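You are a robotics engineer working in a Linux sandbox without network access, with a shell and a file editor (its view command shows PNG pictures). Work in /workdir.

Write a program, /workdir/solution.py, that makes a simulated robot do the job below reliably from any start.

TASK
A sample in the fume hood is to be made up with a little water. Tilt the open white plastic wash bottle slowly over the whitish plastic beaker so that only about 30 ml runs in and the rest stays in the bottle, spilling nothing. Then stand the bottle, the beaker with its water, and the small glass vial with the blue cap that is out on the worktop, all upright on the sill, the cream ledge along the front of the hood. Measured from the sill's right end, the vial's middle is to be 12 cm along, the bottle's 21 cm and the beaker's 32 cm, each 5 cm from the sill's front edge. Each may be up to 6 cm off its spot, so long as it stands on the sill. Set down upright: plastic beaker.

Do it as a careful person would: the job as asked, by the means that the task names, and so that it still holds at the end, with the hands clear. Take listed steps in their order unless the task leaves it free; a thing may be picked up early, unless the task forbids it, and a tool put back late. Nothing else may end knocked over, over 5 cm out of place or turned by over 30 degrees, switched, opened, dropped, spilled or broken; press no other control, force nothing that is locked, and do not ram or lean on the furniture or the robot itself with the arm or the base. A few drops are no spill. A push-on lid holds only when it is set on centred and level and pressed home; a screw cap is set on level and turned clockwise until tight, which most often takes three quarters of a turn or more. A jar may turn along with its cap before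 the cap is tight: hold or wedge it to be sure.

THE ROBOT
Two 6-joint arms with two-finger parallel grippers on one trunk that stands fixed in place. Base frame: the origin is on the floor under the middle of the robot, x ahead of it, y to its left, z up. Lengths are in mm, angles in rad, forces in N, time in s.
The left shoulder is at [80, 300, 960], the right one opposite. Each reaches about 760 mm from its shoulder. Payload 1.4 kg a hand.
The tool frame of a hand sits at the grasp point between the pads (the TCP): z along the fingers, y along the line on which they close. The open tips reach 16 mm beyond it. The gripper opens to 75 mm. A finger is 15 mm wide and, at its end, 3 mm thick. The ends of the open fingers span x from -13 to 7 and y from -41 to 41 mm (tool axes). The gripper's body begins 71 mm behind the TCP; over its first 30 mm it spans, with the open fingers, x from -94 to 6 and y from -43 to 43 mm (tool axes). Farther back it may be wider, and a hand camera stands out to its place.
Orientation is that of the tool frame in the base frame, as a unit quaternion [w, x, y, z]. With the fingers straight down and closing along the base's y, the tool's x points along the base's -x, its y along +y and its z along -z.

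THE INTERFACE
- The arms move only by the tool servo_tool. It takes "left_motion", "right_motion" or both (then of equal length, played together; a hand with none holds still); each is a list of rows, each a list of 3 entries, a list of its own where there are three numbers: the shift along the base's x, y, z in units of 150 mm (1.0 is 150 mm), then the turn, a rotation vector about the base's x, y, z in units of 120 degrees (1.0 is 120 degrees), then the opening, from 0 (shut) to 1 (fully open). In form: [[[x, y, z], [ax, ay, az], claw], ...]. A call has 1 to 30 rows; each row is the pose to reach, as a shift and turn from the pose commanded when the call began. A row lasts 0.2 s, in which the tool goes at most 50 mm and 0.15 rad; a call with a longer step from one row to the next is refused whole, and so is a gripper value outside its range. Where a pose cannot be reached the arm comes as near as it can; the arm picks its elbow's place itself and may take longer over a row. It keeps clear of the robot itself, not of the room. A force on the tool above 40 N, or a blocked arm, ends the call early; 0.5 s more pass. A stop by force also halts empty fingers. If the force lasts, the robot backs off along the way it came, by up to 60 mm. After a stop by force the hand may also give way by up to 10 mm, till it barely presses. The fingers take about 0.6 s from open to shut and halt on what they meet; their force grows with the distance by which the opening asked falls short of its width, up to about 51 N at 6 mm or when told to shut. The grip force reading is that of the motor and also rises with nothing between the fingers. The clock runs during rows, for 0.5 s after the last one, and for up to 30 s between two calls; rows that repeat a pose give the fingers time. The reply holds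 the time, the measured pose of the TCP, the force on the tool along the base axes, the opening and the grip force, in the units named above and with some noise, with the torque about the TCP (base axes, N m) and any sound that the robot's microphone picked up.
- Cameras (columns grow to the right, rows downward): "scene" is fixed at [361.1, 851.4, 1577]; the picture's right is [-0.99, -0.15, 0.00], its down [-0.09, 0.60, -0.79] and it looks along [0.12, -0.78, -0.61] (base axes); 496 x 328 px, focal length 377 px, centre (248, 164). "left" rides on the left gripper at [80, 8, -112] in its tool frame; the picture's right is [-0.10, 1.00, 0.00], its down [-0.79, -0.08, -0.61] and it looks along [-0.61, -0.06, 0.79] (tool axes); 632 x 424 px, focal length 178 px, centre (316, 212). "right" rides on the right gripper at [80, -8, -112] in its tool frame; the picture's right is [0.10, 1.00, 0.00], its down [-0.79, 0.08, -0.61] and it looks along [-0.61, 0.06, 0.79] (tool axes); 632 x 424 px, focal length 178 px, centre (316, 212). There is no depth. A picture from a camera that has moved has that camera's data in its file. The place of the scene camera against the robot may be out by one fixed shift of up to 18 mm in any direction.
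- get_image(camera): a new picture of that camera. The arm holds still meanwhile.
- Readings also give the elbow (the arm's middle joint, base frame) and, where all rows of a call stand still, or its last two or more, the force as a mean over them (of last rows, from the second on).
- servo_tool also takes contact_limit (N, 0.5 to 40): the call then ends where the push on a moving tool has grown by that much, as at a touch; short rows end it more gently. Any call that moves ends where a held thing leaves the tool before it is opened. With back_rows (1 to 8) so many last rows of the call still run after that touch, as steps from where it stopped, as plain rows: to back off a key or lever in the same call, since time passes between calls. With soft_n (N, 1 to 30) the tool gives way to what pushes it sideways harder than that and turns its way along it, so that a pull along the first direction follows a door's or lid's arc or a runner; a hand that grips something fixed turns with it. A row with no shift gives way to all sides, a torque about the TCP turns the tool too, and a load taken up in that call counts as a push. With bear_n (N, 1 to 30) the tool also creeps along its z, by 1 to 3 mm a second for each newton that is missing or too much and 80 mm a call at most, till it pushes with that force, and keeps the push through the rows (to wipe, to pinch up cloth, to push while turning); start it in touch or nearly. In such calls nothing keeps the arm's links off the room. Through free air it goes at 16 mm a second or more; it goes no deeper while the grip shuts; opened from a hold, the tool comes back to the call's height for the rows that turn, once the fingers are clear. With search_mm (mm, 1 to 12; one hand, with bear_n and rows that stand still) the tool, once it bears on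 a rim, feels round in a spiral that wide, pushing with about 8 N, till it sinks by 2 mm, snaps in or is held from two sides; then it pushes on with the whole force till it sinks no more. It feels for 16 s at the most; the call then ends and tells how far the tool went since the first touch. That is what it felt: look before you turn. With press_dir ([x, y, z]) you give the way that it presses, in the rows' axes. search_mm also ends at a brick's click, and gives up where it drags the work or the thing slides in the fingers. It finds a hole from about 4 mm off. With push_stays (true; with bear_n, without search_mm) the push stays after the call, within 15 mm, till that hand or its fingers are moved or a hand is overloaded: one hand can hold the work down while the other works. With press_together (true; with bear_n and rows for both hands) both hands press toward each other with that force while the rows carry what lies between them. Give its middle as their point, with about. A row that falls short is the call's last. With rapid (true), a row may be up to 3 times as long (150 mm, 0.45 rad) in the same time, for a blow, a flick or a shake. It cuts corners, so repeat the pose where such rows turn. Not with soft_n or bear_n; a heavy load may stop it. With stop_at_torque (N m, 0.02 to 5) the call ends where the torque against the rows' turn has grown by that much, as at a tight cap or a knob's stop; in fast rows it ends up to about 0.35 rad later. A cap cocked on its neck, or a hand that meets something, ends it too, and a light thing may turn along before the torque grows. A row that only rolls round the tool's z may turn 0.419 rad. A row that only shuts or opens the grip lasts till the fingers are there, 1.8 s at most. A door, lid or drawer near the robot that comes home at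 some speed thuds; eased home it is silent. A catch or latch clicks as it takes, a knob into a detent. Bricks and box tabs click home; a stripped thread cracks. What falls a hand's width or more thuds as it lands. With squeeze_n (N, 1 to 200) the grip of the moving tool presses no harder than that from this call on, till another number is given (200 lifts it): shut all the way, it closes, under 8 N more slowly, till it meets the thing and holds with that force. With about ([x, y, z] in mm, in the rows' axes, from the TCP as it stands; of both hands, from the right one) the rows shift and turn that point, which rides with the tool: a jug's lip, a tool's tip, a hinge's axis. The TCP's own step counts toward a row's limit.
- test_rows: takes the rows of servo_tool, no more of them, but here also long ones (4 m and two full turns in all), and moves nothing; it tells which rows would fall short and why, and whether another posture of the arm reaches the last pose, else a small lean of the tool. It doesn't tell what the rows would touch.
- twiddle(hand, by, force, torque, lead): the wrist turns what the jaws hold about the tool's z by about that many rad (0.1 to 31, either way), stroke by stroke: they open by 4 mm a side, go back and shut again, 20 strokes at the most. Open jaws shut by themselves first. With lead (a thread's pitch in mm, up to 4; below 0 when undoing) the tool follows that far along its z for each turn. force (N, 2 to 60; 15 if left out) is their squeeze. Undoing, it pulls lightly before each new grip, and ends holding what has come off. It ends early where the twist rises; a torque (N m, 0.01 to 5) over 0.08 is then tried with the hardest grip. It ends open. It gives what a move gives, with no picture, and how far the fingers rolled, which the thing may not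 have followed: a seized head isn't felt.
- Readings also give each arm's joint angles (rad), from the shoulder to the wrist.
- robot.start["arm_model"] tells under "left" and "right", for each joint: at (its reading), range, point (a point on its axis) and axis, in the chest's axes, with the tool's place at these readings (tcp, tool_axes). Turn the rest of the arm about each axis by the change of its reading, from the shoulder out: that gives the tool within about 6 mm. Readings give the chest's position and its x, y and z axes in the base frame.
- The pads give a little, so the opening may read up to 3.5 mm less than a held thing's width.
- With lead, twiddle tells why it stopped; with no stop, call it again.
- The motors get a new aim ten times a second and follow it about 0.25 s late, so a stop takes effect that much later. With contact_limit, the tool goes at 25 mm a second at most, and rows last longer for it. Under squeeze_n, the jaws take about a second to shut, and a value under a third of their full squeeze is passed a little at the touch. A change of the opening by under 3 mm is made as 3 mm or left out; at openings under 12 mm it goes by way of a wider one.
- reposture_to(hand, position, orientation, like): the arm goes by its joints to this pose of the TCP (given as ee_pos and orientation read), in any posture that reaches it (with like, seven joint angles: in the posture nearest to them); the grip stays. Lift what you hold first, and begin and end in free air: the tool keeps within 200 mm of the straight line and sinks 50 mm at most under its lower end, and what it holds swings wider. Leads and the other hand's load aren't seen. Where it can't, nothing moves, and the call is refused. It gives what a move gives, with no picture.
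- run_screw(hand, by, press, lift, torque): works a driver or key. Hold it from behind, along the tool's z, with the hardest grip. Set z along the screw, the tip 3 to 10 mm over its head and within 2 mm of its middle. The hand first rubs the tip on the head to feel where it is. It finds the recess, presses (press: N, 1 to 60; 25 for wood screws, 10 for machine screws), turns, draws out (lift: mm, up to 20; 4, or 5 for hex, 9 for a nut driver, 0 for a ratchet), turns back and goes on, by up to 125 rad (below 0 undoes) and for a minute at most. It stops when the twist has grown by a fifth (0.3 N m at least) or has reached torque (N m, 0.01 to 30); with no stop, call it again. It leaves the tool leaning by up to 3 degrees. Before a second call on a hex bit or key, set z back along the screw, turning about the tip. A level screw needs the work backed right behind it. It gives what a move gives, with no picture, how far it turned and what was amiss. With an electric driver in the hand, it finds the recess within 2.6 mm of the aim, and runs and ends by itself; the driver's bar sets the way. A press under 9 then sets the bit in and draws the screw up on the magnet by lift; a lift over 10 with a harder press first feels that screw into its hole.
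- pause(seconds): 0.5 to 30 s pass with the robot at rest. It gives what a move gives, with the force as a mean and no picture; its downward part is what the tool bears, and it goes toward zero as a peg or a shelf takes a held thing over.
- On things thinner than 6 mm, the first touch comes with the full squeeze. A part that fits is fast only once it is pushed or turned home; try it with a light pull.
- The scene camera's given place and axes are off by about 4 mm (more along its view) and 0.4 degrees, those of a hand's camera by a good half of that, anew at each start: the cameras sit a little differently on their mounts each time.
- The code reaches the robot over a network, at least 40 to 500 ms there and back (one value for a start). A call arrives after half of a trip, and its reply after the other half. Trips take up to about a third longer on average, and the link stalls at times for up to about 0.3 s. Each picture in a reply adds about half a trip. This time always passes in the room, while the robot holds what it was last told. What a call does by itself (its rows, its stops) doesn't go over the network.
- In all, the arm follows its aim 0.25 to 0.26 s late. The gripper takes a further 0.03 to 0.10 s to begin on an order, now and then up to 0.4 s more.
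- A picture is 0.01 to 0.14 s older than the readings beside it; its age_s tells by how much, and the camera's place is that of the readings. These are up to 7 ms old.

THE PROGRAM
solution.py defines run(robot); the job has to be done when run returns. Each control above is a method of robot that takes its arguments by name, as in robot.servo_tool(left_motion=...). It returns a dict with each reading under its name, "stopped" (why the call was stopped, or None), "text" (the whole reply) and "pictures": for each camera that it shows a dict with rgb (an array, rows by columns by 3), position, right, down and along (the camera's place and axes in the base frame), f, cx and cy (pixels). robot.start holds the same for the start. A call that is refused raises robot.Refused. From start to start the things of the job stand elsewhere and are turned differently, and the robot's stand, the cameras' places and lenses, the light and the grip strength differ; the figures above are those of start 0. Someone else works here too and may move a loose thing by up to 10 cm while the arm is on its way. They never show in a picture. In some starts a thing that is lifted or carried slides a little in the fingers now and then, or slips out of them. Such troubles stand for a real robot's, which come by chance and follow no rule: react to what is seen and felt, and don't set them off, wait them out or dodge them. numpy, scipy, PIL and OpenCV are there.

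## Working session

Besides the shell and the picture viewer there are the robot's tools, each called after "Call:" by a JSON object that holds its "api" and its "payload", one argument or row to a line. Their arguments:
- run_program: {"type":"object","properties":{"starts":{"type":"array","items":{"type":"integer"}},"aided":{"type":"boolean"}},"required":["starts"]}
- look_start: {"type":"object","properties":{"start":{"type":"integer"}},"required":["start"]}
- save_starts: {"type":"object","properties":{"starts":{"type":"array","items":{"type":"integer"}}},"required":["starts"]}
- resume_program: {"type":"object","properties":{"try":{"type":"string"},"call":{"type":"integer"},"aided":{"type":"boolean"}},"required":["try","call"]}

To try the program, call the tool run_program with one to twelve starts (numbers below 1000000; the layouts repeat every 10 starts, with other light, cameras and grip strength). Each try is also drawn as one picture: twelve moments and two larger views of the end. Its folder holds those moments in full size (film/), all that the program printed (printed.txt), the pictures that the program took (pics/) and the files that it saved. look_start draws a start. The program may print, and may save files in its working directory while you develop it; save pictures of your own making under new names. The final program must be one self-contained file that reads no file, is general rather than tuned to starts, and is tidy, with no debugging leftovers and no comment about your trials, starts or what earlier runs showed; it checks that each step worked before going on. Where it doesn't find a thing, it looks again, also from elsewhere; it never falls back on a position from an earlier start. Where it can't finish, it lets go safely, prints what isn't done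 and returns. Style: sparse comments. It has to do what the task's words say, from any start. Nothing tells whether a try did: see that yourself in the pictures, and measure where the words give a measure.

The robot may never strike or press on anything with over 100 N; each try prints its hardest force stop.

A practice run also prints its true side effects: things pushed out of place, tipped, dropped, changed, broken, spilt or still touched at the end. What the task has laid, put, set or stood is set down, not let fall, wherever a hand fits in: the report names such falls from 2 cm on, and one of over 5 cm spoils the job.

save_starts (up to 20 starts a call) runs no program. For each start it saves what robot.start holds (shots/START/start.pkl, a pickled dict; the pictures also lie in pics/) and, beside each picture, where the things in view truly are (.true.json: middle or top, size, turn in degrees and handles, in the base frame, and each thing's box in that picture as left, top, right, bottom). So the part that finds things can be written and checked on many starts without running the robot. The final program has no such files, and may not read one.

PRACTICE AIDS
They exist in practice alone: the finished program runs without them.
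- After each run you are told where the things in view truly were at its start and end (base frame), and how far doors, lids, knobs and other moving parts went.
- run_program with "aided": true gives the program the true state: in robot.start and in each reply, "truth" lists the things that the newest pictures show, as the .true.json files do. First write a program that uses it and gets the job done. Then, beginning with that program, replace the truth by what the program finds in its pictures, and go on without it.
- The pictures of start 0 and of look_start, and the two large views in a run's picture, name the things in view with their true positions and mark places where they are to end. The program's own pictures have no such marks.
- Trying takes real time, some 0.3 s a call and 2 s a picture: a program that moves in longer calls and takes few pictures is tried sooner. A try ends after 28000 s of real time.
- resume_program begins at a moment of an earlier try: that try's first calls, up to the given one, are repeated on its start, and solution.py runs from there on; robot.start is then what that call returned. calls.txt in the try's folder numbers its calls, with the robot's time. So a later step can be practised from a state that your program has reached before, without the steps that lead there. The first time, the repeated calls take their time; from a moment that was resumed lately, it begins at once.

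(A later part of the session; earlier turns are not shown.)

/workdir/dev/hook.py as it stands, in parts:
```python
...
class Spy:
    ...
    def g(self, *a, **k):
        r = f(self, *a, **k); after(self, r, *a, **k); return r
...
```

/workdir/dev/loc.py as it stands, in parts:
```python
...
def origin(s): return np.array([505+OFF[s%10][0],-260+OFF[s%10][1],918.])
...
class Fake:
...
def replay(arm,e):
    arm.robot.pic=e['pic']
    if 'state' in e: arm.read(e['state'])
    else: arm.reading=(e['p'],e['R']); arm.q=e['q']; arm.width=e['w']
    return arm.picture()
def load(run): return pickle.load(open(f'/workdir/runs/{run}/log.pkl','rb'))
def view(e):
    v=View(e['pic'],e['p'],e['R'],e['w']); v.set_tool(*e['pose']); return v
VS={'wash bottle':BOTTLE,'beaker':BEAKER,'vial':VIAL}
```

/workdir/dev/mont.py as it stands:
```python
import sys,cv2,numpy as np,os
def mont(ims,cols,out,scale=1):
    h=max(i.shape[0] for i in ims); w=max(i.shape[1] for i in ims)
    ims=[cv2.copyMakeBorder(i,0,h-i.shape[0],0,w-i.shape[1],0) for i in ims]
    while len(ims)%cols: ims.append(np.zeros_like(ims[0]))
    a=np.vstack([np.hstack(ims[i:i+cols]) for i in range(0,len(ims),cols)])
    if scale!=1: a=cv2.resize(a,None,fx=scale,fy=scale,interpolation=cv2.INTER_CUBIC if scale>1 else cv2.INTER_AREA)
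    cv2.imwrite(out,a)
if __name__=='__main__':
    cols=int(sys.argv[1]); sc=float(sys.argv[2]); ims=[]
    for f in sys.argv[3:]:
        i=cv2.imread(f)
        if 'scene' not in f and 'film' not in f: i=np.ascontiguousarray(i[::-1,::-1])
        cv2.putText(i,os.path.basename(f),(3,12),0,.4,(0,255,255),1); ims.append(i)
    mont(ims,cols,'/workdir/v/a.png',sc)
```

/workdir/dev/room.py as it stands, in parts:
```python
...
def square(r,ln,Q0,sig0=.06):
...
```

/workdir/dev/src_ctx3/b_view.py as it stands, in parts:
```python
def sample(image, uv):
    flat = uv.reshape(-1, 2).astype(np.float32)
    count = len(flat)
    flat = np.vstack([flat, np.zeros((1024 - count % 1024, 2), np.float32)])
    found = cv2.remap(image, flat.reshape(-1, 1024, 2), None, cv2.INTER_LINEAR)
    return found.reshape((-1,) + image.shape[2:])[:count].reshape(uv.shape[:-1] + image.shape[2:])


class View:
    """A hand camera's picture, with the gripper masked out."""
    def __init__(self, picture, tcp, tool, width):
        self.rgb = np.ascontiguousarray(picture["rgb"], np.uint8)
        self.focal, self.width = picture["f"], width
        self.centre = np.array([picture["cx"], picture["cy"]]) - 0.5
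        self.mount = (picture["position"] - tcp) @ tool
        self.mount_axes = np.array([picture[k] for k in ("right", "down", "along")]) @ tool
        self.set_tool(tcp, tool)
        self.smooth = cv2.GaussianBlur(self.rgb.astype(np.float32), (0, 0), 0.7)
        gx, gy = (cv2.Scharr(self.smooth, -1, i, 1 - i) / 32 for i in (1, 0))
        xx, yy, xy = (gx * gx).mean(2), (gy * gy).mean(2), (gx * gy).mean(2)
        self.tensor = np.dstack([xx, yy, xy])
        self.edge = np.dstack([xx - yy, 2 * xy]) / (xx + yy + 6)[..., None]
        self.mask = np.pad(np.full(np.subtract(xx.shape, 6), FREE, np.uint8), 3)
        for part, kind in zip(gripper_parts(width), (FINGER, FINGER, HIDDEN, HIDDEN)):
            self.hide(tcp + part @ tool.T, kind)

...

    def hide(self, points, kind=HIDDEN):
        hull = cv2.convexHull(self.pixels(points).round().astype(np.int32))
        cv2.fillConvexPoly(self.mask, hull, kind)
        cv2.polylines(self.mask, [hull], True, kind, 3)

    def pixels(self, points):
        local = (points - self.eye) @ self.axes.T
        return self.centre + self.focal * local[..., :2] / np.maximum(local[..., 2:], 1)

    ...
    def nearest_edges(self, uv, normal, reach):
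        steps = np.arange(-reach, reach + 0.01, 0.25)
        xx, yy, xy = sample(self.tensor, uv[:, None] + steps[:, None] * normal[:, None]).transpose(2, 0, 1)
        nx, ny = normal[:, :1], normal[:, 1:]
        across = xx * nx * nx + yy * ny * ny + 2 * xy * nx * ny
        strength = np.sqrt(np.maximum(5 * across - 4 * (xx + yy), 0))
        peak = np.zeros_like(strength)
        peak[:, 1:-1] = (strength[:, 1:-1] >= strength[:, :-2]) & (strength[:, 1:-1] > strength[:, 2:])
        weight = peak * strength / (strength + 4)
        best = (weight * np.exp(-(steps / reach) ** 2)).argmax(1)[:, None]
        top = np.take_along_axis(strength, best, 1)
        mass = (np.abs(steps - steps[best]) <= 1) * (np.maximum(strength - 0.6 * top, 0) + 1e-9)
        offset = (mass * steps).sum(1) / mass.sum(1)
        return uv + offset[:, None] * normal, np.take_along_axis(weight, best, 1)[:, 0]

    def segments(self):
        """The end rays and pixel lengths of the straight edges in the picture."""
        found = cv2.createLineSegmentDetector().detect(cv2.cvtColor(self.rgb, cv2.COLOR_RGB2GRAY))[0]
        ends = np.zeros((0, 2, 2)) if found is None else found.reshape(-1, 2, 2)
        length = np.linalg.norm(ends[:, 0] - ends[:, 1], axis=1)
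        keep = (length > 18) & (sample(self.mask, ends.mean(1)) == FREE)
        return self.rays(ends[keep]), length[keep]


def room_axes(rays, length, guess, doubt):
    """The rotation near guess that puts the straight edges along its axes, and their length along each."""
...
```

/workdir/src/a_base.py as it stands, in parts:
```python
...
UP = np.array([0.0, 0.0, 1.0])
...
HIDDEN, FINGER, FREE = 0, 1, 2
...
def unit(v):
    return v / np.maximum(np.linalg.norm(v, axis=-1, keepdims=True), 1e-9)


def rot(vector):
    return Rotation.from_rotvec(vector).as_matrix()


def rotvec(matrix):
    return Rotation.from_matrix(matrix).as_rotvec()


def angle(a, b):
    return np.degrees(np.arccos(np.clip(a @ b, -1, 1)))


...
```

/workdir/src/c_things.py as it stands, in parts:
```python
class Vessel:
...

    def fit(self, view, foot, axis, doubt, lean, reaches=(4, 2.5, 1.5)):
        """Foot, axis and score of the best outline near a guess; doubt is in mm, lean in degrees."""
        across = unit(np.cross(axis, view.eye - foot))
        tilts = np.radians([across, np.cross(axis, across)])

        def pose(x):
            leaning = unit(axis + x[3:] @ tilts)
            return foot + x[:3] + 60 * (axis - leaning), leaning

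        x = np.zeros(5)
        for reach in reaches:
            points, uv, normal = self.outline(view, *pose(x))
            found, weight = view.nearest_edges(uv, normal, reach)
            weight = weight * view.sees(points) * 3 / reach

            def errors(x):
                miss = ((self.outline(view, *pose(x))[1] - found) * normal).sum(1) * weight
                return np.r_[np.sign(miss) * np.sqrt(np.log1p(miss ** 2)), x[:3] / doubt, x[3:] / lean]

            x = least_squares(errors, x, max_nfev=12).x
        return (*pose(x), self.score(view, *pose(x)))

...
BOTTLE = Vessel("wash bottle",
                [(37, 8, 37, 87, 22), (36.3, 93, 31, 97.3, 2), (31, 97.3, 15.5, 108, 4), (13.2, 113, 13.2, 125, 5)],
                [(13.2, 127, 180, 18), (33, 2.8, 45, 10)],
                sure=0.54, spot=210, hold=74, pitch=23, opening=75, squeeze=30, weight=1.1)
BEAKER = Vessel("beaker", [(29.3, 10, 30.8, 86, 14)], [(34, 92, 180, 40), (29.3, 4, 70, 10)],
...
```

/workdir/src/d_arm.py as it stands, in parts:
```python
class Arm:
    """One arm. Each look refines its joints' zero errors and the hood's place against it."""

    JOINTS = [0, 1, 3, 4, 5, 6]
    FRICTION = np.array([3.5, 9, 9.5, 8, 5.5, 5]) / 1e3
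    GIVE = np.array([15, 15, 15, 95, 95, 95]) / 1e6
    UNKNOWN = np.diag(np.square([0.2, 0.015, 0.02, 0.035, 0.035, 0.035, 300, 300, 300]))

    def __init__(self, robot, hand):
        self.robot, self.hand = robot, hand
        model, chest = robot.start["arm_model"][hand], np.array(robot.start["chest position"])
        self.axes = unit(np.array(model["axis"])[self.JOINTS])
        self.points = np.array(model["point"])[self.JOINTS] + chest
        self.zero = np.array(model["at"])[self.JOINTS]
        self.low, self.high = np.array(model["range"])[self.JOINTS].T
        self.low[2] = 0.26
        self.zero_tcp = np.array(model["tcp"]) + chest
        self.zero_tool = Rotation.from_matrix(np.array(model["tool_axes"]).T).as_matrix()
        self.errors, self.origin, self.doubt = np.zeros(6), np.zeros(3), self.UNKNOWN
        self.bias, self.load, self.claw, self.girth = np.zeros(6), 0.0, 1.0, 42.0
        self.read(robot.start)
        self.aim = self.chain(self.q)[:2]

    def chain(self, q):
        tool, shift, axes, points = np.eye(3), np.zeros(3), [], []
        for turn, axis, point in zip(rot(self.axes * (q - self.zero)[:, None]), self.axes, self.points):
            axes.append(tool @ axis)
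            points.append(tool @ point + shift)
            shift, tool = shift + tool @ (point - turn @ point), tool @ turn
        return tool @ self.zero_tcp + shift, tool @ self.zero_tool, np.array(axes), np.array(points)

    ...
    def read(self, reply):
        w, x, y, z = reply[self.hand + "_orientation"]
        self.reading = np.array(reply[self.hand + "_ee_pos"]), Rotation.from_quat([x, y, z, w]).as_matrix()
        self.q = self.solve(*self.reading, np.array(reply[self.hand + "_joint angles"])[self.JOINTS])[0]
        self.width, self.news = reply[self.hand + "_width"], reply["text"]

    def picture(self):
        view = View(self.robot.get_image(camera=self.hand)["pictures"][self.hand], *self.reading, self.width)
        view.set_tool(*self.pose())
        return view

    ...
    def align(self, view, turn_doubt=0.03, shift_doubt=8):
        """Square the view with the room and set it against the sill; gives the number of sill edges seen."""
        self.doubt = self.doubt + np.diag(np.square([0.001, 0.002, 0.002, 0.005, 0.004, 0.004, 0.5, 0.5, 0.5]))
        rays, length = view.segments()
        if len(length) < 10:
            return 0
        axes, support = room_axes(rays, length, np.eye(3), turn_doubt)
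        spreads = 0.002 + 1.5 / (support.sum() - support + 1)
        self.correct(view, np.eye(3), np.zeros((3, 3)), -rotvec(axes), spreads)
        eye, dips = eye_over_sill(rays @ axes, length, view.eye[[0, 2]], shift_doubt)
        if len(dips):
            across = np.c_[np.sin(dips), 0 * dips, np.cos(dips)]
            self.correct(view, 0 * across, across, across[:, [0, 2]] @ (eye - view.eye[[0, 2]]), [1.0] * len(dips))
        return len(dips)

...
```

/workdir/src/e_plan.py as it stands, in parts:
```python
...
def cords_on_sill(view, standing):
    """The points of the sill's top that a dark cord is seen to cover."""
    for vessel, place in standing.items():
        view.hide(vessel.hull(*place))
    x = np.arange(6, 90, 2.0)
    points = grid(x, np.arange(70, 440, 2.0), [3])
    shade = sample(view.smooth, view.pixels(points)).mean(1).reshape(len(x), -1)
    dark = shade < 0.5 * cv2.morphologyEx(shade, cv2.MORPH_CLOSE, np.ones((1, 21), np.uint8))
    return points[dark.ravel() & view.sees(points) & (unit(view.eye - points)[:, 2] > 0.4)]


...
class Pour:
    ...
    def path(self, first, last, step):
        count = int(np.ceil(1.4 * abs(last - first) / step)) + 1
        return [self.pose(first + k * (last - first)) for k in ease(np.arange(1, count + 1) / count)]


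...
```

View /workdir/v/a.png

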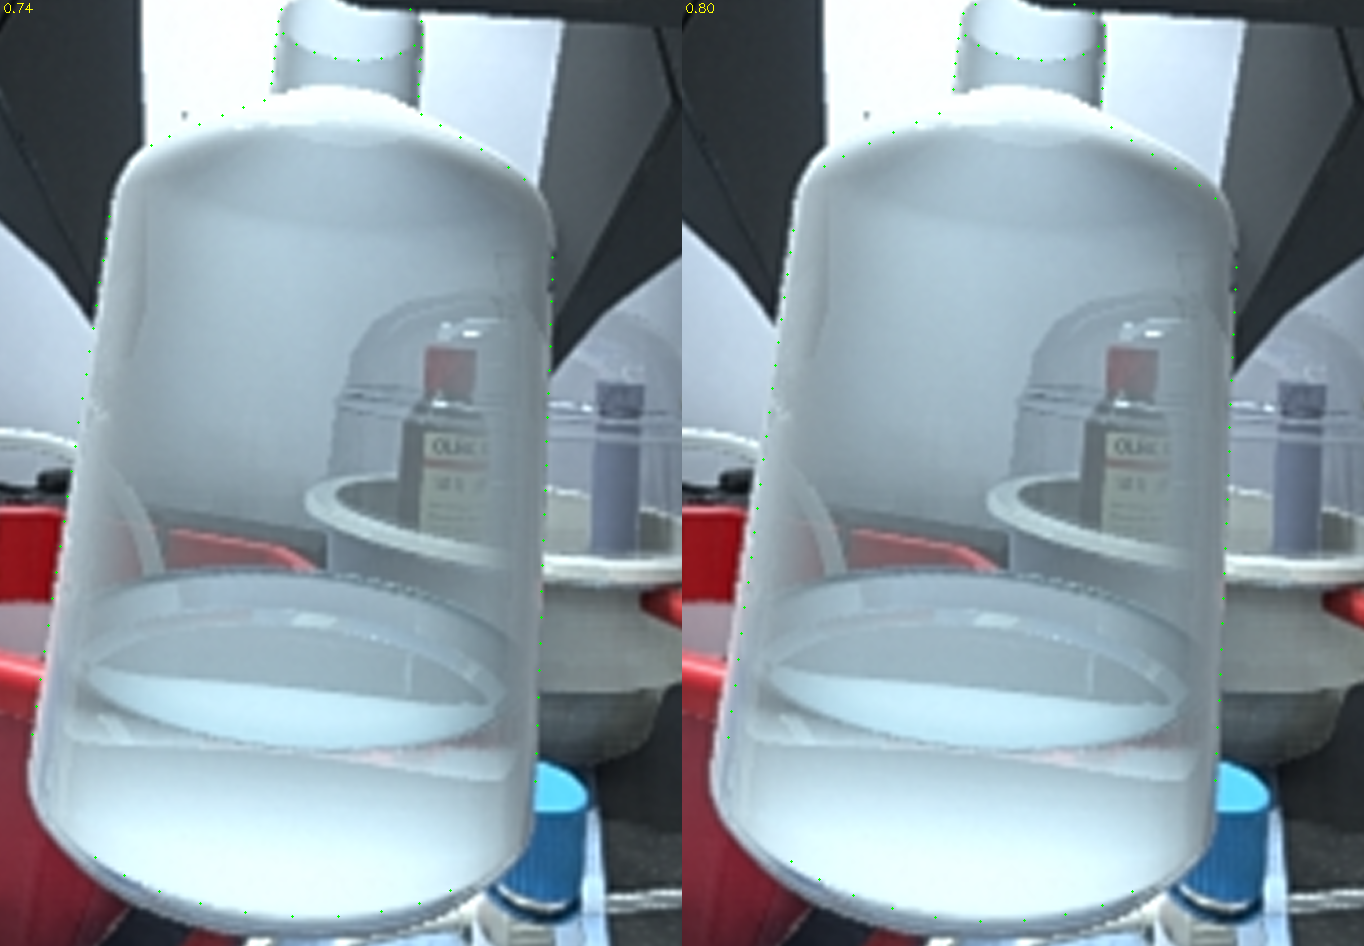

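```bash
cd /workdir/dev; cat > t40.py <<'E'
exec(open('loc.py').read())
import os
from multiprocessing import Pool
if not os.path.exists('/workdir/v/H.pkl'):
    H=[]
    for run in ('009_start20','009_start21','009_start22','009_start24','008_start0','008_start11','008_start4','008_start2'):
        L=load(run); n=0
        for i,e in enumerate(L):
            f=[f for f in e['fits'] if f[0]=='wash bottle']
            if e['cam']=='right' and f and e['w']<74 and e['w']>66 and 'wash bottle' in e['truth']:
                n+=1
                if n<=(17 if run[:3]=='009' or run=='008_start2' else 5): H.append((run,i,e,f[-1][1],f[-1][2],e['truth']['wash bottle']['tilt']))
    pickle.dump(H,open('/workdir/v/H.pkl','wb'))
H=pickle.load(open('/workdir/v/H.pkl','rb'))
def pitch(v,a): at=a@v.tool; return np.degrees(np.arctan2(-at[2],-at[0]))
def variant(sat,wide):
    def nearest_edges(self, uv, normal, reach):
        steps = np.arange(-reach, reach + 0.01, 0.25)
        xx, yy, xy = sample(self.tensor, uv[:, None] + steps[:, None] * normal[:, None]).transpose(2, 0, 1)
        nx, ny = normal[:, :1], normal[:, 1:]
        across = xx * nx * nx + yy * ny * ny + 2 * xy * nx * ny
        strength = np.sqrt(np.maximum(5 * across - 4 * (xx + yy), 0))
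        peak = np.zeros_like(strength)
        peak[:, 1:-1] = (strength[:, 1:-1] >= strength[:, :-2]) & (strength[:, 1:-1] > strength[:, 2:])
        weight = peak * strength / (strength + sat)
        best = (weight * np.exp(-(steps / reach/wide) ** 2)).argmax(1)[:, None]
        top = np.take_along_axis(strength, best, 1)
        mass = (np.abs(steps - steps[best]) <= 1) * (np.maximum(strength - 0.6 * top, 0) + 1e-9)
        offset = (mass * steps).sum(1) / mass.sum(1)
        return uv + offset[:, None] * normal, np.take_along_axis(weight, best, 1)[:, 0]*(1+sat/20)/1.2
    View.nearest_edges=nearest_edges
def one(a):
    k,(sat,wide,reaches)=a; variant(sat,wide); run,i,e,foot,axis,T=H[k]; v=view(e); out=[]
    for d in (-3,3):
        ax=rot(np.radians(d)*v.tool[:,1])@axis
        f,a,s=BOTTLE.fit(v,foot+74*(axis-ax),ax,4,4,reaches); out.append((pitch(v,a),angle(a,UP),s))
    return np.array(out)
if __name__=='__main__':
  T=np.array([h[5] for h in H]); print(len(H))
  with Pool(2) as P:
    for var in ((4,1,(4,2.5,1.5)),(15,1,(4,2.5,1.5)),(15,1.6,(4,3,3)),(40,1.6,(4,3,3)),(40,3,(4,3.5,3.5,2))):
        R=np.array(P.map(one,[(k,var) for k in range(len(H))]))
        d=np.abs(R[:,0,0]-R[:,1,0]); er=R[:,:,1]-T[:,None]; up=T<20
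        print(var,'spread mean %.2f >1: %d'%(d.mean(),(d>1).sum()),'upright err mean %.2f rms %.2f'%(er[up].mean(),np.sqrt((er[up]**2).mean())),'pour',er[~up].mean(1))
        pickle.dump(R,open('/workdir/v/R.pkl','wb'))
    last=None
    for h,r in zip(H,R):
        if h[0]!=last: print('\n',h[0],end=' '); last=h[0]
        print('%.1f(%+.0f)'%(r[:,0].mean(),r[:,1].mean()-h[5]),end=' ')
E
time python3 t40.py
```

```text
93
(4, 1, (4, 2.5, 1.5)) spread mean 0.64 >1: 26 upright err mean -0.35 rms 1.12 pour [-1.3  0.7  0.3 -0.5 -0.2 -0.  -1.2  0.1 -0. ]
(15, 1, (4, 2.5, 1.5)) spread mean 0.26 >1: 8 upright err mean -0.21 rms 0.84 pour [-1.3  0.7  0.3 -0.4 -0.3 -0.  -1.2  0.1 -0. ]
(15, 1.6, (4, 3, 3)) spread mean 0.28 >1: 4 upright err mean -0.15 rms 0.72 pour [-1.5  0.9  0.1 -0.5 -0.2 -0.1 -1.   0.1 -0. ]
(40, 1.6, (4, 3, 3)) spread mean 0.26 >1: 3 upright err mean -0.14 rms 0.66 pour [-1.5  0.7  0.2 -0.5 -0.2 -0.1 -1.   0.  -0.1]
(40, 3, (4, 3.5, 3.5, 2)) spread mean 0.19 >1: 4 upright err mean -0.11 rms 0.66 pour [-1.5  0.6  0.2 -0.4 -0.3 -0.1 -1.2  0.1 -0.1]

 009_start20 26.1(-0) 26.6(-1) 26.5(-1) 26.5(-0) 26.7(-1) 26.4(-1) 26.4(-0) 26.6(-1) 26.5(-0) 26.6(-0) 26.8(+1) 27.1(-0) 27.5(-1) 27.1(-1) 30.3(+1) 29.4(+0) 31.7(-0) 
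 009_start21 27.1(-1) 27.7(-0) 27.7(-2) 29.2(-0) 30.0(-0) 29.2(-0) 34.1(-0) 33.8(-0) 33.7(-0) 33.6(-1) 33.7(+0) 33.9(-1) 34.4(-0) 34.6(-1) 34.8(-1) 
 009_start22 26.3(-1) 26.1(+0) 26.0(-1) 26.1(-0) 26.5(-1) 26.0(-0) 25.9(+0) 25.9(-0) 25.9(+0) 26.3(-0) 26.4(-0) 26.3(-0) 
 009_start24 25.5(-0) 25.9(-0) 26.0(+0) 25.9(+0) 26.5(-0) 25.7(-0) 27.8(-0) 28.6(+0) 28.5(+0) 29.4(+1) 29.4(-1) 31.1(-0) 31.1(-0) 31.0(+0) 31.5(-1) 31.5(-1) 31.7(+0) 
 008_start0 33.0(-0) 33.9(+1) 33.8(+1) 33.7(-1) 34.3(+1) 
 008_start11 30.2(-0) 32.0(+1) 31.8(+1) 31.6(-1) 31.7(+1) 
 008_start4 33.0(+0) 34.3(+1) 34.3(+1) 34.0(-1) 34.6(+1) 
 008_start2 31.7(-0) 32.5(+1) 32.5(+1) 32.1(-1) 25.4(+0) 25.2(+0) 25.4(+0) 25.4(-1) 25.4(+0) 25.2(-0) 25.4(+1) 25.6(-1) 28.2(-0) 28.8(+0) 28.9(+0) 28.8(-0) 28.9(-1) 
real	0m28.394s
user	0m52.949s
sys	0m0.718s
```

```bash
cd /workdir/dev; cat > t41.py <<'E'
exec(open('t40.py').read().split("if __name__")[0])
variant(40,3); ims=[]
for run,i,e,foot,axis,T in H:
    if T<20: continue
    v=view(e); f,a,s=BOTTLE.fit(v,foot,axis,4,4,(4,3.5,3.5,2))
    rays,length=v.segments(); axes,sup=room_axes(rays,length,np.eye(3),0.03)
    res=[]
    rng=np.random.default_rng(0)
    for k in range(12):
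        m=rng.random(len(length))<0.6; ax,_=room_axes(rays[m],length[m],rot(rng.normal(0,.01,3)),0.03); res.append(angle(a,ax[:,2]))
    print(run,i,'T',T,'ekf %.1f direct %.1f boot %.1f+-%.1f'%(angle(a,UP),angle(a,axes[:,2]),np.mean(res),np.std(res)),'res',np.degrees(rotvec(axes)),'sup',sup.round(),'err',np.degrees(e['errors']))
    im=v.rgb[...,::-1].copy()
    n=unit(np.cross(rays[:,0],rays[:,1])); er=np.abs(n@axes)
    for r,x in zip(rays,er):
        p=v.pixels(v.eye+100*r).round().astype(int); cv2.line(im,tuple(p[0]),tuple(p[1]),[(0,0,255),(0,255,0),(255,0,0)][x.argmin()] if x.min()<0.012 else (0,255,255),1)
    ims.append(im[::-1,::-1].copy())
mont([ims[0],ims[6]],2,'/workdir/v/a.png',1.1)
E
python3 t41.py; grep -h "look.*right tip" ../runs/009_start2[0-4]/trace.txt | cut -c1-140
```

```text
009_start20 13 T 85 ekf 83.6 direct 83.5 boot 83.5+-0.4 res [-0.1 -0.2 -0.1] sup [110. 391. 630.] err [-0.8  0.2 -0.3  0.5 -1.2  2. ]
009_start20 20 T 87 ekf 87.8 direct 87.7 boot 87.7+-0.3 res [-0.  -0.1 -0.1] sup [117. 963. 372.] err [-1.   0.1 -0.3  0.8 -1.   1.4]
009_start20 27 T 88 ekf 88.2 direct 88.3 boot 88.1+-0.4 res [ 0.   0.1 -0. ] sup [209. 951. 400.] err [-1.   0.  -0.3  0.8 -0.9  1.4]
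009_start21 13 T 83 ekf 82.6 direct 83.0 boot 82.8+-0.4 res [ 0.6 -0.1  0.3] sup [ 66. 918. 322.] err [-0.2 -0.  -0.9  0.8 -0.6 -3.6]
009_start22 13 T 84 ekf 83.7 direct 83.6 boot 83.5+-0.2 res [ 0.  -0.1  0.1] sup [217. 745. 727.] err [-0.3  0.1  0.7 -0.4 -0.2  1.5]
009_start24 13 T 82 ekf 81.9 direct 81.9 boot 81.8+-0.1 res [ 0.1 -0.   0.2] sup [117. 681. 715.] err [ 0.1  0.4 -0.1  2.1  0.6 -3.2]
009_start24 20 T 86 ekf 85.3 direct 85.4 boot 85.3+-0.2 res [0.  0.1 0.1] sup [237. 681. 525.] err [-0.1 -0.   0.   2.1  0.6 -3.2]
008_start2 27 T 84 ekf 84.1 direct 84.1 boot 83.9+-0.2 res [ 0.  -0.1  0.1] sup [343. 817. 610.] err [-0.2 -0.  -0.1  0.6  0.1  1.3]
008_start2 34 T 87 ekf 86.9 direct 86.8 boot 87.0+-0.3 res [-0.1 -0.   0.2] sup [342. 650. 661.] err [-0.5  0.2 -0.1  0.2 -0.4  1.3]
[33 64s] look 12 right tip n 3 tcp [111.8 189.7 168.9] jump [-3.7 -0.5  4.4] [ 0.3 -0.1 -0.2]
[37 78s] look 13 right tip n 3 tcp [166.1 258.3 129.5] jump [ 2.1 -4.2 -1.6] [-0.1  0.4  0.2]
[58 134s] look 19 right tip n 3 tcp [113.7 195.2 168.4] jump [-0.4 -0.6  0.9] [-0.3  0.1 -0.1]
[62 149s] look 20 right tip n 3 tcp [167.1 265.5 140.8] jump [ 0.5 -0.  -1.4] [-0.1  0.2  0.2]
[81 201s] look 26 right tip n 3 tcp [120.3 193.3 170.8] jump [-0.9 -0.9 -0.1] [-0.   0.3 -0.3]
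[85 217s] look 27 right tip n 3 tcp [164.7 253.9 145.9] jump [-0.1  0.4 -0.6] [-0.1  0.   0.1]
[33 66s] look 12 right tip n 2 tcp [104.8 198.1 176.1] jump [-5.2 -0.1  5.1] [ 0.3  0.4 -0.4]
[37 80s] look 13 right tip n 4 tcp [151.3 260.3 150.5] jump [  5.5 -10.3  -4.2] [-0.7  0.5 -0.6]
[33 66s] look 12 right tip n 3 tcp [116.6 191.3 172.1] jump [-1.9 -0.3 -0.1] [-0.   0.2 -0.3]
[37 80s] look 13 right tip n 3 tcp [164.4 261.2 136.2] jump [ 2.5 -4.   1.5] [-0.1  0.3 -0.1]
[33 67s] look 12 right tip n 3 tcp [117.5 186.8 172. ] jump [-0.5 -0.6  2. ] [-0.2 -0.  -0.2]
[37 82s] look 13 right tip n 3 tcp [165.1 260.9 123.4] jump [ 3.9 -6.5 -1.8] [-0.1  0.5 -0.2]
[58 140s] look 19 right tip n 3 tcp [119.  189.3 171.2] jump [-1.4 -1.3  1.4] [-0.1 -0.  -0.1]
[62 155s] look 20 right tip n 3 tcp [167.6 265.2 125.8] jump [ 0.9 -1.   0.7] [-0.1 -0.1 -0.2]
```

View /workdir/v/a.png

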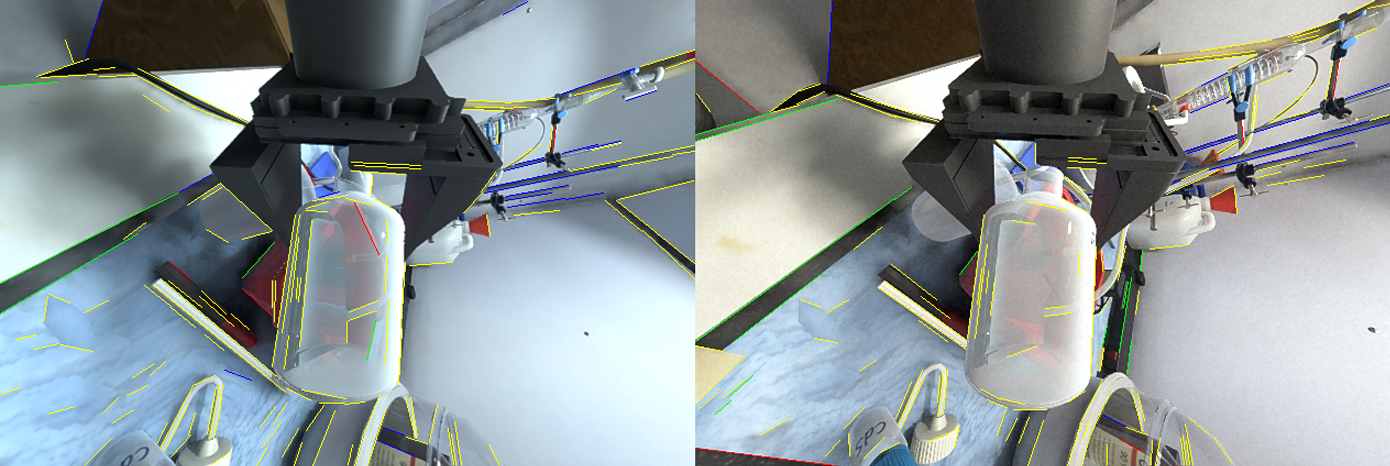

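```bash
cd /workdir/dev; cat > t42.py <<'E'
exec(open('t40.py').read().split("if __name__")[0])
L=load('009_start20'); print([round(float(np.degrees(-np.arcsin(e['pose'][1][2,2]))),1) for e in L[2:12]])
G=[]
for run in ('009_start20','009_start21','009_start22','009_start24','008_start11','008_start4'):
    s=int(run.split('t')[-1])
    for i,e in enumerate(load(run)):
        if 'pick' in e['tag'] and 'survey' not in e['tag'] or 'put_down' in e['tag'] or 'place' in e['tag']:
            for n,f,a,sc in e['fits'][-1:]:
                t=e['truth'].get({'wash bottle':'wash bottle','beaker':'plastic beaker','vial':'sample vial'}[n])
                if t: G.append((n,e,f,a,np.array(t['centre'])-origin(s),t['tilt'],e['w']<{'wash bottle':74,'beaker':70,'vial':35}[n]))
def one(a):
    k,(sat,wide,reaches)=a; variant(sat,wide); n,e,foot,axis,c,T,held=G[k]; v=view(e); V=VS[n]; out=[]
    if not held and V.lean<3: foot,axis=foot+60*(axis-UP),UP
    for d in (-1,1):
        f,a,s=V.fit(v,foot+d*(2*v.tool[:,2]+1*v.tool[:,0]),axis,6,4 if held else V.lean,reaches)
        out.append(np.r_[f+{"wash bottle":63.5,"beaker":47,"vial":40}[n]*a-c,angle(a,UP)-T,s])
    return np.array(out)
if __name__=='__main__':
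  with Pool(2) as P:
    for var in ((4,1,(4,2.5,1.5)),(15,1.6,(4,3,2)),(40,3,(4,3.5,2))):
        R=np.array(P.map(one,[(k,var) for k in range(len(G))])); print(var)
        for n in VS:
            for held in (0,1):
                r=R[[g[0]==n and g[6]==held for g in G]]
                print('  ',n,held,len(r),'spread',np.abs(r[:,0]-r[:,1]).mean(0)[:4],'mean',r.mean((0,1))[:4],'sd',r.std((0,1))[:4],'score %.2f min %.2f'%(r[...,4].mean(),r[...,4].min()))
E
time python3 t42.py
```

```text
[52.2, 25.6, 26.3, 25.7, 26.0, 27.0, 27.0, 30.8, 33.0, 50.3]
(4, 1, (4, 2.5, 1.5))
   wash bottle 0 30 spread [1.3 0.1 0.6 0.4] mean [ 0.9  4.6 -0.6  0.9] sd [2.7 3.6 1.1 0.5] score 0.70 min 0.55
   wash bottle 1 24 spread [0.6 0.2 1.1 0.6] mean [-1.3  1.7 -0.8 -0.7] sd [1.  3.4 1.2 0.7] score 0.77 min 0.68
   beaker 0 33 spread [0.4 0.2 1.  0.5] mean [-0.6  0.4 -0.2  0.8] sd [1.2 1.7 1.3 0.7] score 0.81 min 0.53
   beaker 1 28 spread [0.3 0.4 0.7 1. ] mean [-2.3  0.1  0.3 -0. ] sd [1.2 2.3 1.1 1. ] score 0.69 min 0.55
   vial 0 24 spread [2.6 0.6 1.1 0.3] mean [-1.6  0.2 -0.9  0.5] sd [3.1 3.4 1.9 0.3] score 0.60 min 0.47
   vial 1 16 spread [1.1 0.3 0.2 1.3] mean [ 1.7  1.9 -0.   1.6] sd [2.2 2.4 2.2 2.7] score 0.68 min 0.53
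(15, 1.6, (4, 3, 2))
   wash bottle 0 30 spread [0.1 0.  0.4 0.2] mean [ 0.   4.6 -0.7  0.5] sd [1.7 3.6 1.  0.3] score 0.68 min 0.55
   wash bottle 1 24 spread [0.3 0.1 0.8 0.4] mean [-1.3  1.7 -0.7 -0.7] sd [0.9 3.4 1.2 0.7] score 0.77 min 0.69
   beaker 0 33 spread [0.3 0.2 0.6 0.5] mean [-0.8  0.6  0.   0.7] sd [1.3 1.6 1.1 1. ] score 0.81 min 0.62
   beaker 1 28 spread [0.3 0.3 0.3 0.2] mean [-2.5  0.2  0.4 -0.4] sd [1.3 2.3 1.1 0.7] score 0.69 min 0.54
   vial 0 24 spread [2.  0.5 0.7 0.1] mean [-1.5  0.3 -1.   0.4] sd [3.7 3.4 2.  0.2] score 0.61 min 0.43
   vial 1 16 spread [0.2 0.1 0.1 1.1] mean [ 1.5  1.9 -0.1  1.4] sd [2.2 2.4 2.3 2.7] score 0.67 min 0.57
(40, 3, (4, 3.5, 2))
   wash bottle 0 30 spread [0.1 0.  0.3 0.1] mean [-0.2  4.6 -0.8  0.5] sd [1.6 3.6 1.  0.3] score 0.67 min 0.55
   wash bottle 1 24 spread [0.2 0.1 0.5 0.2] mean [-1.3  1.7 -0.6 -0.6] sd [0.9 3.4 1.2 0.6] score 0.77 min 0.69
   beaker 0 33 spread [0.3 0.1 0.3 0.5] mean [-1.1  0.7  0.2  0.6] sd [1.5 1.6 1.  1.2] score 0.80 min 0.54
   beaker 1 28 spread [0.2 0.2 0.2 0.1] mean [-2.5  0.2  0.4 -0.4] sd [1.2 2.3 1.1 0.6] score 0.68 min 0.53
   vial 0 24 spread [1.7 0.4 0.6 0.1] mean [-1.9  0.2 -1.1  0.4] sd [3.8 3.5 2.  0.2] score 0.60 min 0.43
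   vial 1 16 spread [0.3 0.1 0.1 1. ] mean [ 1.6  2.  -0.   1.4] sd [2.4 2.4 2.3 2.9] score 0.67 min 0.55
real	0m29.149s
user	0m54.342s
sys	0m1.359s
```

```bash
cd /workdir; python3 - <<'E'
def sub(f,a,b):
    s=open(f).read(); assert s.count(a)==1,(f,a,s.count(a)); open(f,'w').write(s.replace(a,b))
b='src/b_view.py'
sub(b,'''        weight = peak * strength / (strength + 4)
        best = (weight * np.exp(-(steps / reach) ** 2)).argmax(1)[:, None]''','''        weight = 2 * peak * strength / (strength + 25)
        best = (weight * np.exp(-(steps / reach / 2) ** 2)).argmax(1)[:, None]''')
sub(b,'''    def hide(self, points, kind=HIDDEN):
        hull = cv2.convexHull(self.pixels(points).round().astype(np.int32))
        cv2.fillConvexPoly(self.mask, hull, kind)
        cv2.polylines(self.mask, [hull], True, kind, 3)
''','''    def covered(self, points, kind=HIDDEN):
        """The mask with the hull of these points covered."""
        if not len(points):
            return self.mask
        hull = cv2.convexHull(self.pixels(points).round().astype(np.int32))
        return cv2.polylines(cv2.fillConvexPoly(self.mask.copy(), hull, kind), [hull], True, kind, 3)
''')
sub(b,'self.hide(tcp + part @ tool.T, kind)','self.mask = self.covered(tcp + part @ tool.T, kind)')
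sub(b,'''    def segments(self):
        """The end rays and pixel lengths of the straight edges in the picture."""''','''    def segments(self, cargo):
        """The end rays and pixel lengths of the straight edges that are not the hand's or its cargo's."""''')
sub(b,'(sample(self.mask, ends.mean(1)) == FREE)','(sample(self.covered(self.tcp + cargo @ self.tool.T), ends.mean(1)) == FREE)')
sub('src/c_things.py','reaches=(4, 2.5, 1.5)','reaches=(4, 3, 2)')
sub('src/c_things.py','hold=74, pitch=23','hold=74, pitch=24')
sub('src/e_plan.py','view.hide(vessel.hull(*place))','view.mask = view.covered(vessel.hull(*place))')
d='src/d_arm.py'
sub(d,'''        self.doubt = self.doubt + np.diag(np.square([0.001, 0.002, 0.002, 0.005, 0.004, 0.004, 0.5, 0.5, 0.5]))
        rays, length = view.segments()
''','''        self.doubt = self.doubt + self.DRIFT * np.clip(np.linalg.norm(self.q - self.looked) / SCALE, FLOOR, 1)
        self.looked = self.q
        rays, length = view.segments(self.cargo())
''')
sub(d,'''    UNKNOWN = np''','''    DRIFT = np.diag(np.square([0.001, 0.002, 0.002, 0.005, 0.004, 0.004, 0.5, 0.5, 0.5]))
    UNKNOWN = np''')
sub(d,'''        self.aim = self.chain(self.q)[:2]

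''','''        self.aim, self.looked = self.reading, self.q
        self.vessel = self.grasp = None

    def cargo(self):
        """Points round the held vessel, in tool axes."""
        return self.vessel.hull(*self.grasp) if self.vessel else np.zeros((0, 3))

''')
E
cd dev; cat > t43.py <<'E'
exec(open('loc.py').read())
from multiprocessing import Pool
TN={'wash bottle':'wash bottle','beaker':'plastic beaker','vial':'sample vial'}
def go(a):
    global SCALE,FLOOR
    run,(SCALE,FLOOR,mask,dr)=a; s=int(run.split('t')[-1]); L=load(run); arms={}; out=[]
    for i,e in enumerate(L):
        if 'errors' not in e: continue
        if e['cam'] not in arms:
            arm=arms[e['cam']]=Arm(Fake(s),e['cam']); arm.errors,arm.origin,arm.doubt=e['errors'],e['origin'],e['doubt']; arm.DRIFT=Arm.DRIFT*np.square(dr); continue
        arm=arms[e['cam']]; v=replay(arm,e); tcp,tool=e['pose']; arm.vessel=None
        fs=[f for f in e['fits'] if f[3]>VS[f[0]].sure]
        held=[f for f in fs if np.linalg.norm(f[1]+VS[f[0]].hold*f[2]-tcp)<16]
        if held and mask: arm.vessel,arm.grasp=VS[held[0][0]],((held[0][1]-tcp)@tool,held[0][2]@tool)
        arm.align(v)
        for n,f,ax,sc in held[-1:]:
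            t=e['truth'].get(TN[n])
            if not t or n!='wash bottle': continue
            f,ax,_=VS[n].fit(v,v.tcp+v.tool@((f-tcp)@tool),v.tool@(ax@tool),4,4)
            out.append(np.r_[f+63.5*ax-np.array(t['centre'])+origin(s),angle(ax,UP)-t['tilt'],t['tilt']>20, f[2]>60])
    return np.array(out)
if __name__=='__main__':
  runs=('009_start20','009_start21','009_start22','009_start24','008_start2')
  one=np.ones(9)
  with Pool(2) as P:
    for var in ((1e-6,1,0,one),(1e-6,1,1,one),(0.5,0.05,1,one),(1.5,0.02,1,one),(0.5,0.05,1,one*.4),(0.5,.05,1,np.r_[.4,.6,.6,.6,.4,.4,.3,.1,.3])):
        R=P.map(go,[(r,var) for r in runs]); A=np.vstack(R); p=A[:,4]>0; hi=(A[:,5]>0)&~p; lo=~p&~hi
        rms=lambda x:np.sqrt((x**2).mean(0))
        print(var[:3],var[3][[0,3,7]],'low',rms(A[lo,:4]),'high',rms(A[hi,:4]),'pour',rms(A[p,:4]),A[p,3])
E
time python3 t43.py
```

```text
(1e-06, 1, 0) [1. 1. 1.] low [ 1.3 38.1  1.3  0.8] high [ 4.6 58.4  2.6  0.8] pour [ 3.6 53.3  5.1  0.6] [-1.4  0.7  0.3 -0.5 -0.3 -0.1 -0.6  0.1 -0. ]
(1e-06, 1, 1) [1. 1. 1.] low [ 1.3 38.5  1.3  0.8] high [ 4.9 58.9  3.   0.9] pour [ 3.6 53.9  4.9  0.6] [-1.4  0.7  0.3 -0.5 -0.3 -0.1 -0.6  0.  -0. ]
(0.5, 0.05, 1) [1. 1. 1.] low [ 1.3 37.8  1.3  0.8] high [ 4.  58.1  2.   0.9] pour [ 3.5 52.8  4.4  0.6] [-1.3  0.7  0.3 -0.1 -0.3 -0.1 -0.6  0.  -0. ]
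(1.5, 0.02, 1) [1. 1. 1.] low [ 1.4 37.6  1.3  0.8] high [ 3.9 57.6  1.7  0.8] pour [ 3.6 51.8  4.2  0.5] [-1.   0.7  0.3 -0.  -0.3 -0.1 -0.6  0.1  0. ]
(0.5, 0.05, 1) [0.4 0.4 0.4] low [ 1.7 37.7  1.3  0.8] high [ 3.8 57.4  1.3  0.8] pour [ 3.9 51.2  4.   0.5] [-0.9  0.7  0.3 -0.1 -0.2 -0.2 -0.6  0.1  0.1]
(0.5, 0.05, 1) [0.4 0.6 0.1] low [ 1.6 37.8  1.3  0.8] high [ 3.8 57.5  1.6  0.8] pour [ 3.8 51.3  4.1  0.5] [-0.9  0.7  0.3 -0.1 -0.2 -0.1 -0.6  0.1  0.1]
real	1m21.014s
user	2m19.200s
sys	0m1.804s
```

```bash
cd /workdir/dev; sed -i "s/        if 'errors' not in e: continue/        if 'errors' not in e or i==0: continue/" t43.py; sed -i "s/for var in ((1e-6,1,0,one).*/for var in ((1e-6,1,1,one),(1.5,0.02,1,one),(1,0.03,1,one*.5),(1,0.03,1,one*.25),(1,.03,1,np.r_[.1,.5,.5,.5,.3,.3,.3,.1,.3])):/" t43.py; sed -i "s/A\[p,3\])/A[p,3],'y',[round(float(r[(r[:,5]==0),1].mean()),1) for r in R],[round(float(r[(r[:,5]>0)\&(r[:,4]==0),1].mean()),1) for r in R],A[p,1],A[p,2])/" t43.py; time python3 t43.py
```

```text
(1e-06, 1, 1) [1. 1. 1.] low [1.3 2.8 1.3 0.8] high [4.9 5.7 3.  0.9] pour [3.7 4.5 4.9 0.6] [-1.4  0.7  0.3 -0.5 -0.3 -0.1 -0.6  0.  -0. ] y [-2.5, 3.6, 0.3, 2.3, 0.1] [-5.8, 2.6, 0.7, 0.8, nan] [-6.9 -4.1 -8.7 -0.1 -1.5 -4.  -4.2  2.4  1.2] [ 5.   5.7  7.4  7.2 -3.2  2.1  4.7  0.9 -3.1]
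(1.5, 0.02, 1) [1. 1. 1.] low [1.4 2.8 1.3 0.8] high [3.9 4.5 1.7 0.8] pour [3.6 4.2 4.3 0.5] [-1.   0.7  0.3  0.  -0.3 -0.1 -0.6  0.1  0. ] y [-2.2, 5.4, 0.8, 2.0, 1.5] [-4.8, 4.5, 1.5, 1.1, nan] [-4.8 -2.4 -7.5  5.2 -0.  -2.6 -3.1  4.5  3.5] [ 4.7  4.9  7.   5.  -3.6  1.   4.  -0.1 -3.7]
(1, 0.03, 1) [0.5 0.5 0.5] low [1.6 2.7 1.3 0.8] high [3.8 4.2 1.4 0.8] pour [3.7 4.3 4.1 0.5] [-0.9  0.7  0.3 -0.1 -0.2 -0.2 -0.6  0.1  0.1] y [-2.4, 5.1, 0.8, 1.8, 1.8] [-4.4, 4.3, 1.8, 1.1, nan] [-4.4 -2.  -7.1  5.7  1.  -2.1 -2.1  5.4  4.3] [ 4.8  4.6  6.5  5.  -3.5  1.2  3.5 -1.  -3.5]
(1, 0.03, 1) [0.2 0.2 0.2] low [1.8 2.8 1.3 0.8] high [3.8 4.  1.1 0.8] pour [3.8 4.3 4.2 0.5] [-0.9  0.7  0.2 -0.1 -0.2 -0.2 -0.6  0.2  0.2] y [-2.7, 4.8, 0.9, 1.8, 2.1] [-4.1, 4.2, 2.1, 1.2, nan] [-4.2 -1.5 -6.5  6.1  1.7 -1.6 -1.4  6.   4.6] [ 5.7  5.   6.2  5.4 -2.5  1.7  3.1 -1.6 -3.3]
(1, 0.03, 1) [0.1 0.5 0.1] low [1.7 2.7 1.3 0.8] high [3.8 4.1 1.3 0.8] pour [3.8 4.2 4.1 0.5] [-0.9  0.7  0.2 -0.1 -0.2 -0.2 -0.6  0.2  0.2] y [-2.5, 5.0, 0.8, 1.8, 1.9] [-4.3, 4.1, 1.8, 1.2, nan] [-4.3 -1.7 -6.8  6.1  1.2 -1.7 -1.6  5.4  4.6] [ 4.9  4.5  6.5  4.8 -3.3  1.1  3.4 -1.  -3.5]/workdir/dev/t43.py:29: RuntimeWarning: Mean of empty slice.
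  print(var[:3],var[3][[0,3,7]],'low',rms(A[lo,:4]),'high',rms(A[hi,:4]),'pour',rms(A[p,:4]),A[p,3],'y',[round(float(r[(r[:,5]==0),1].mean()),1) for r in R],[round(float(r[(r[:,5]>0)&(r[:,4]==0),1].mean()),1) for r in R],A[p,1],A[p,2])
numpy/_core/_methods.py:144: RuntimeWarning: invalid value encountered in scalar divide
  ret = ret.dtype.type(ret / rcount)

real	1m8.970s
user	2m0.192s
sys	0m1.571s
```

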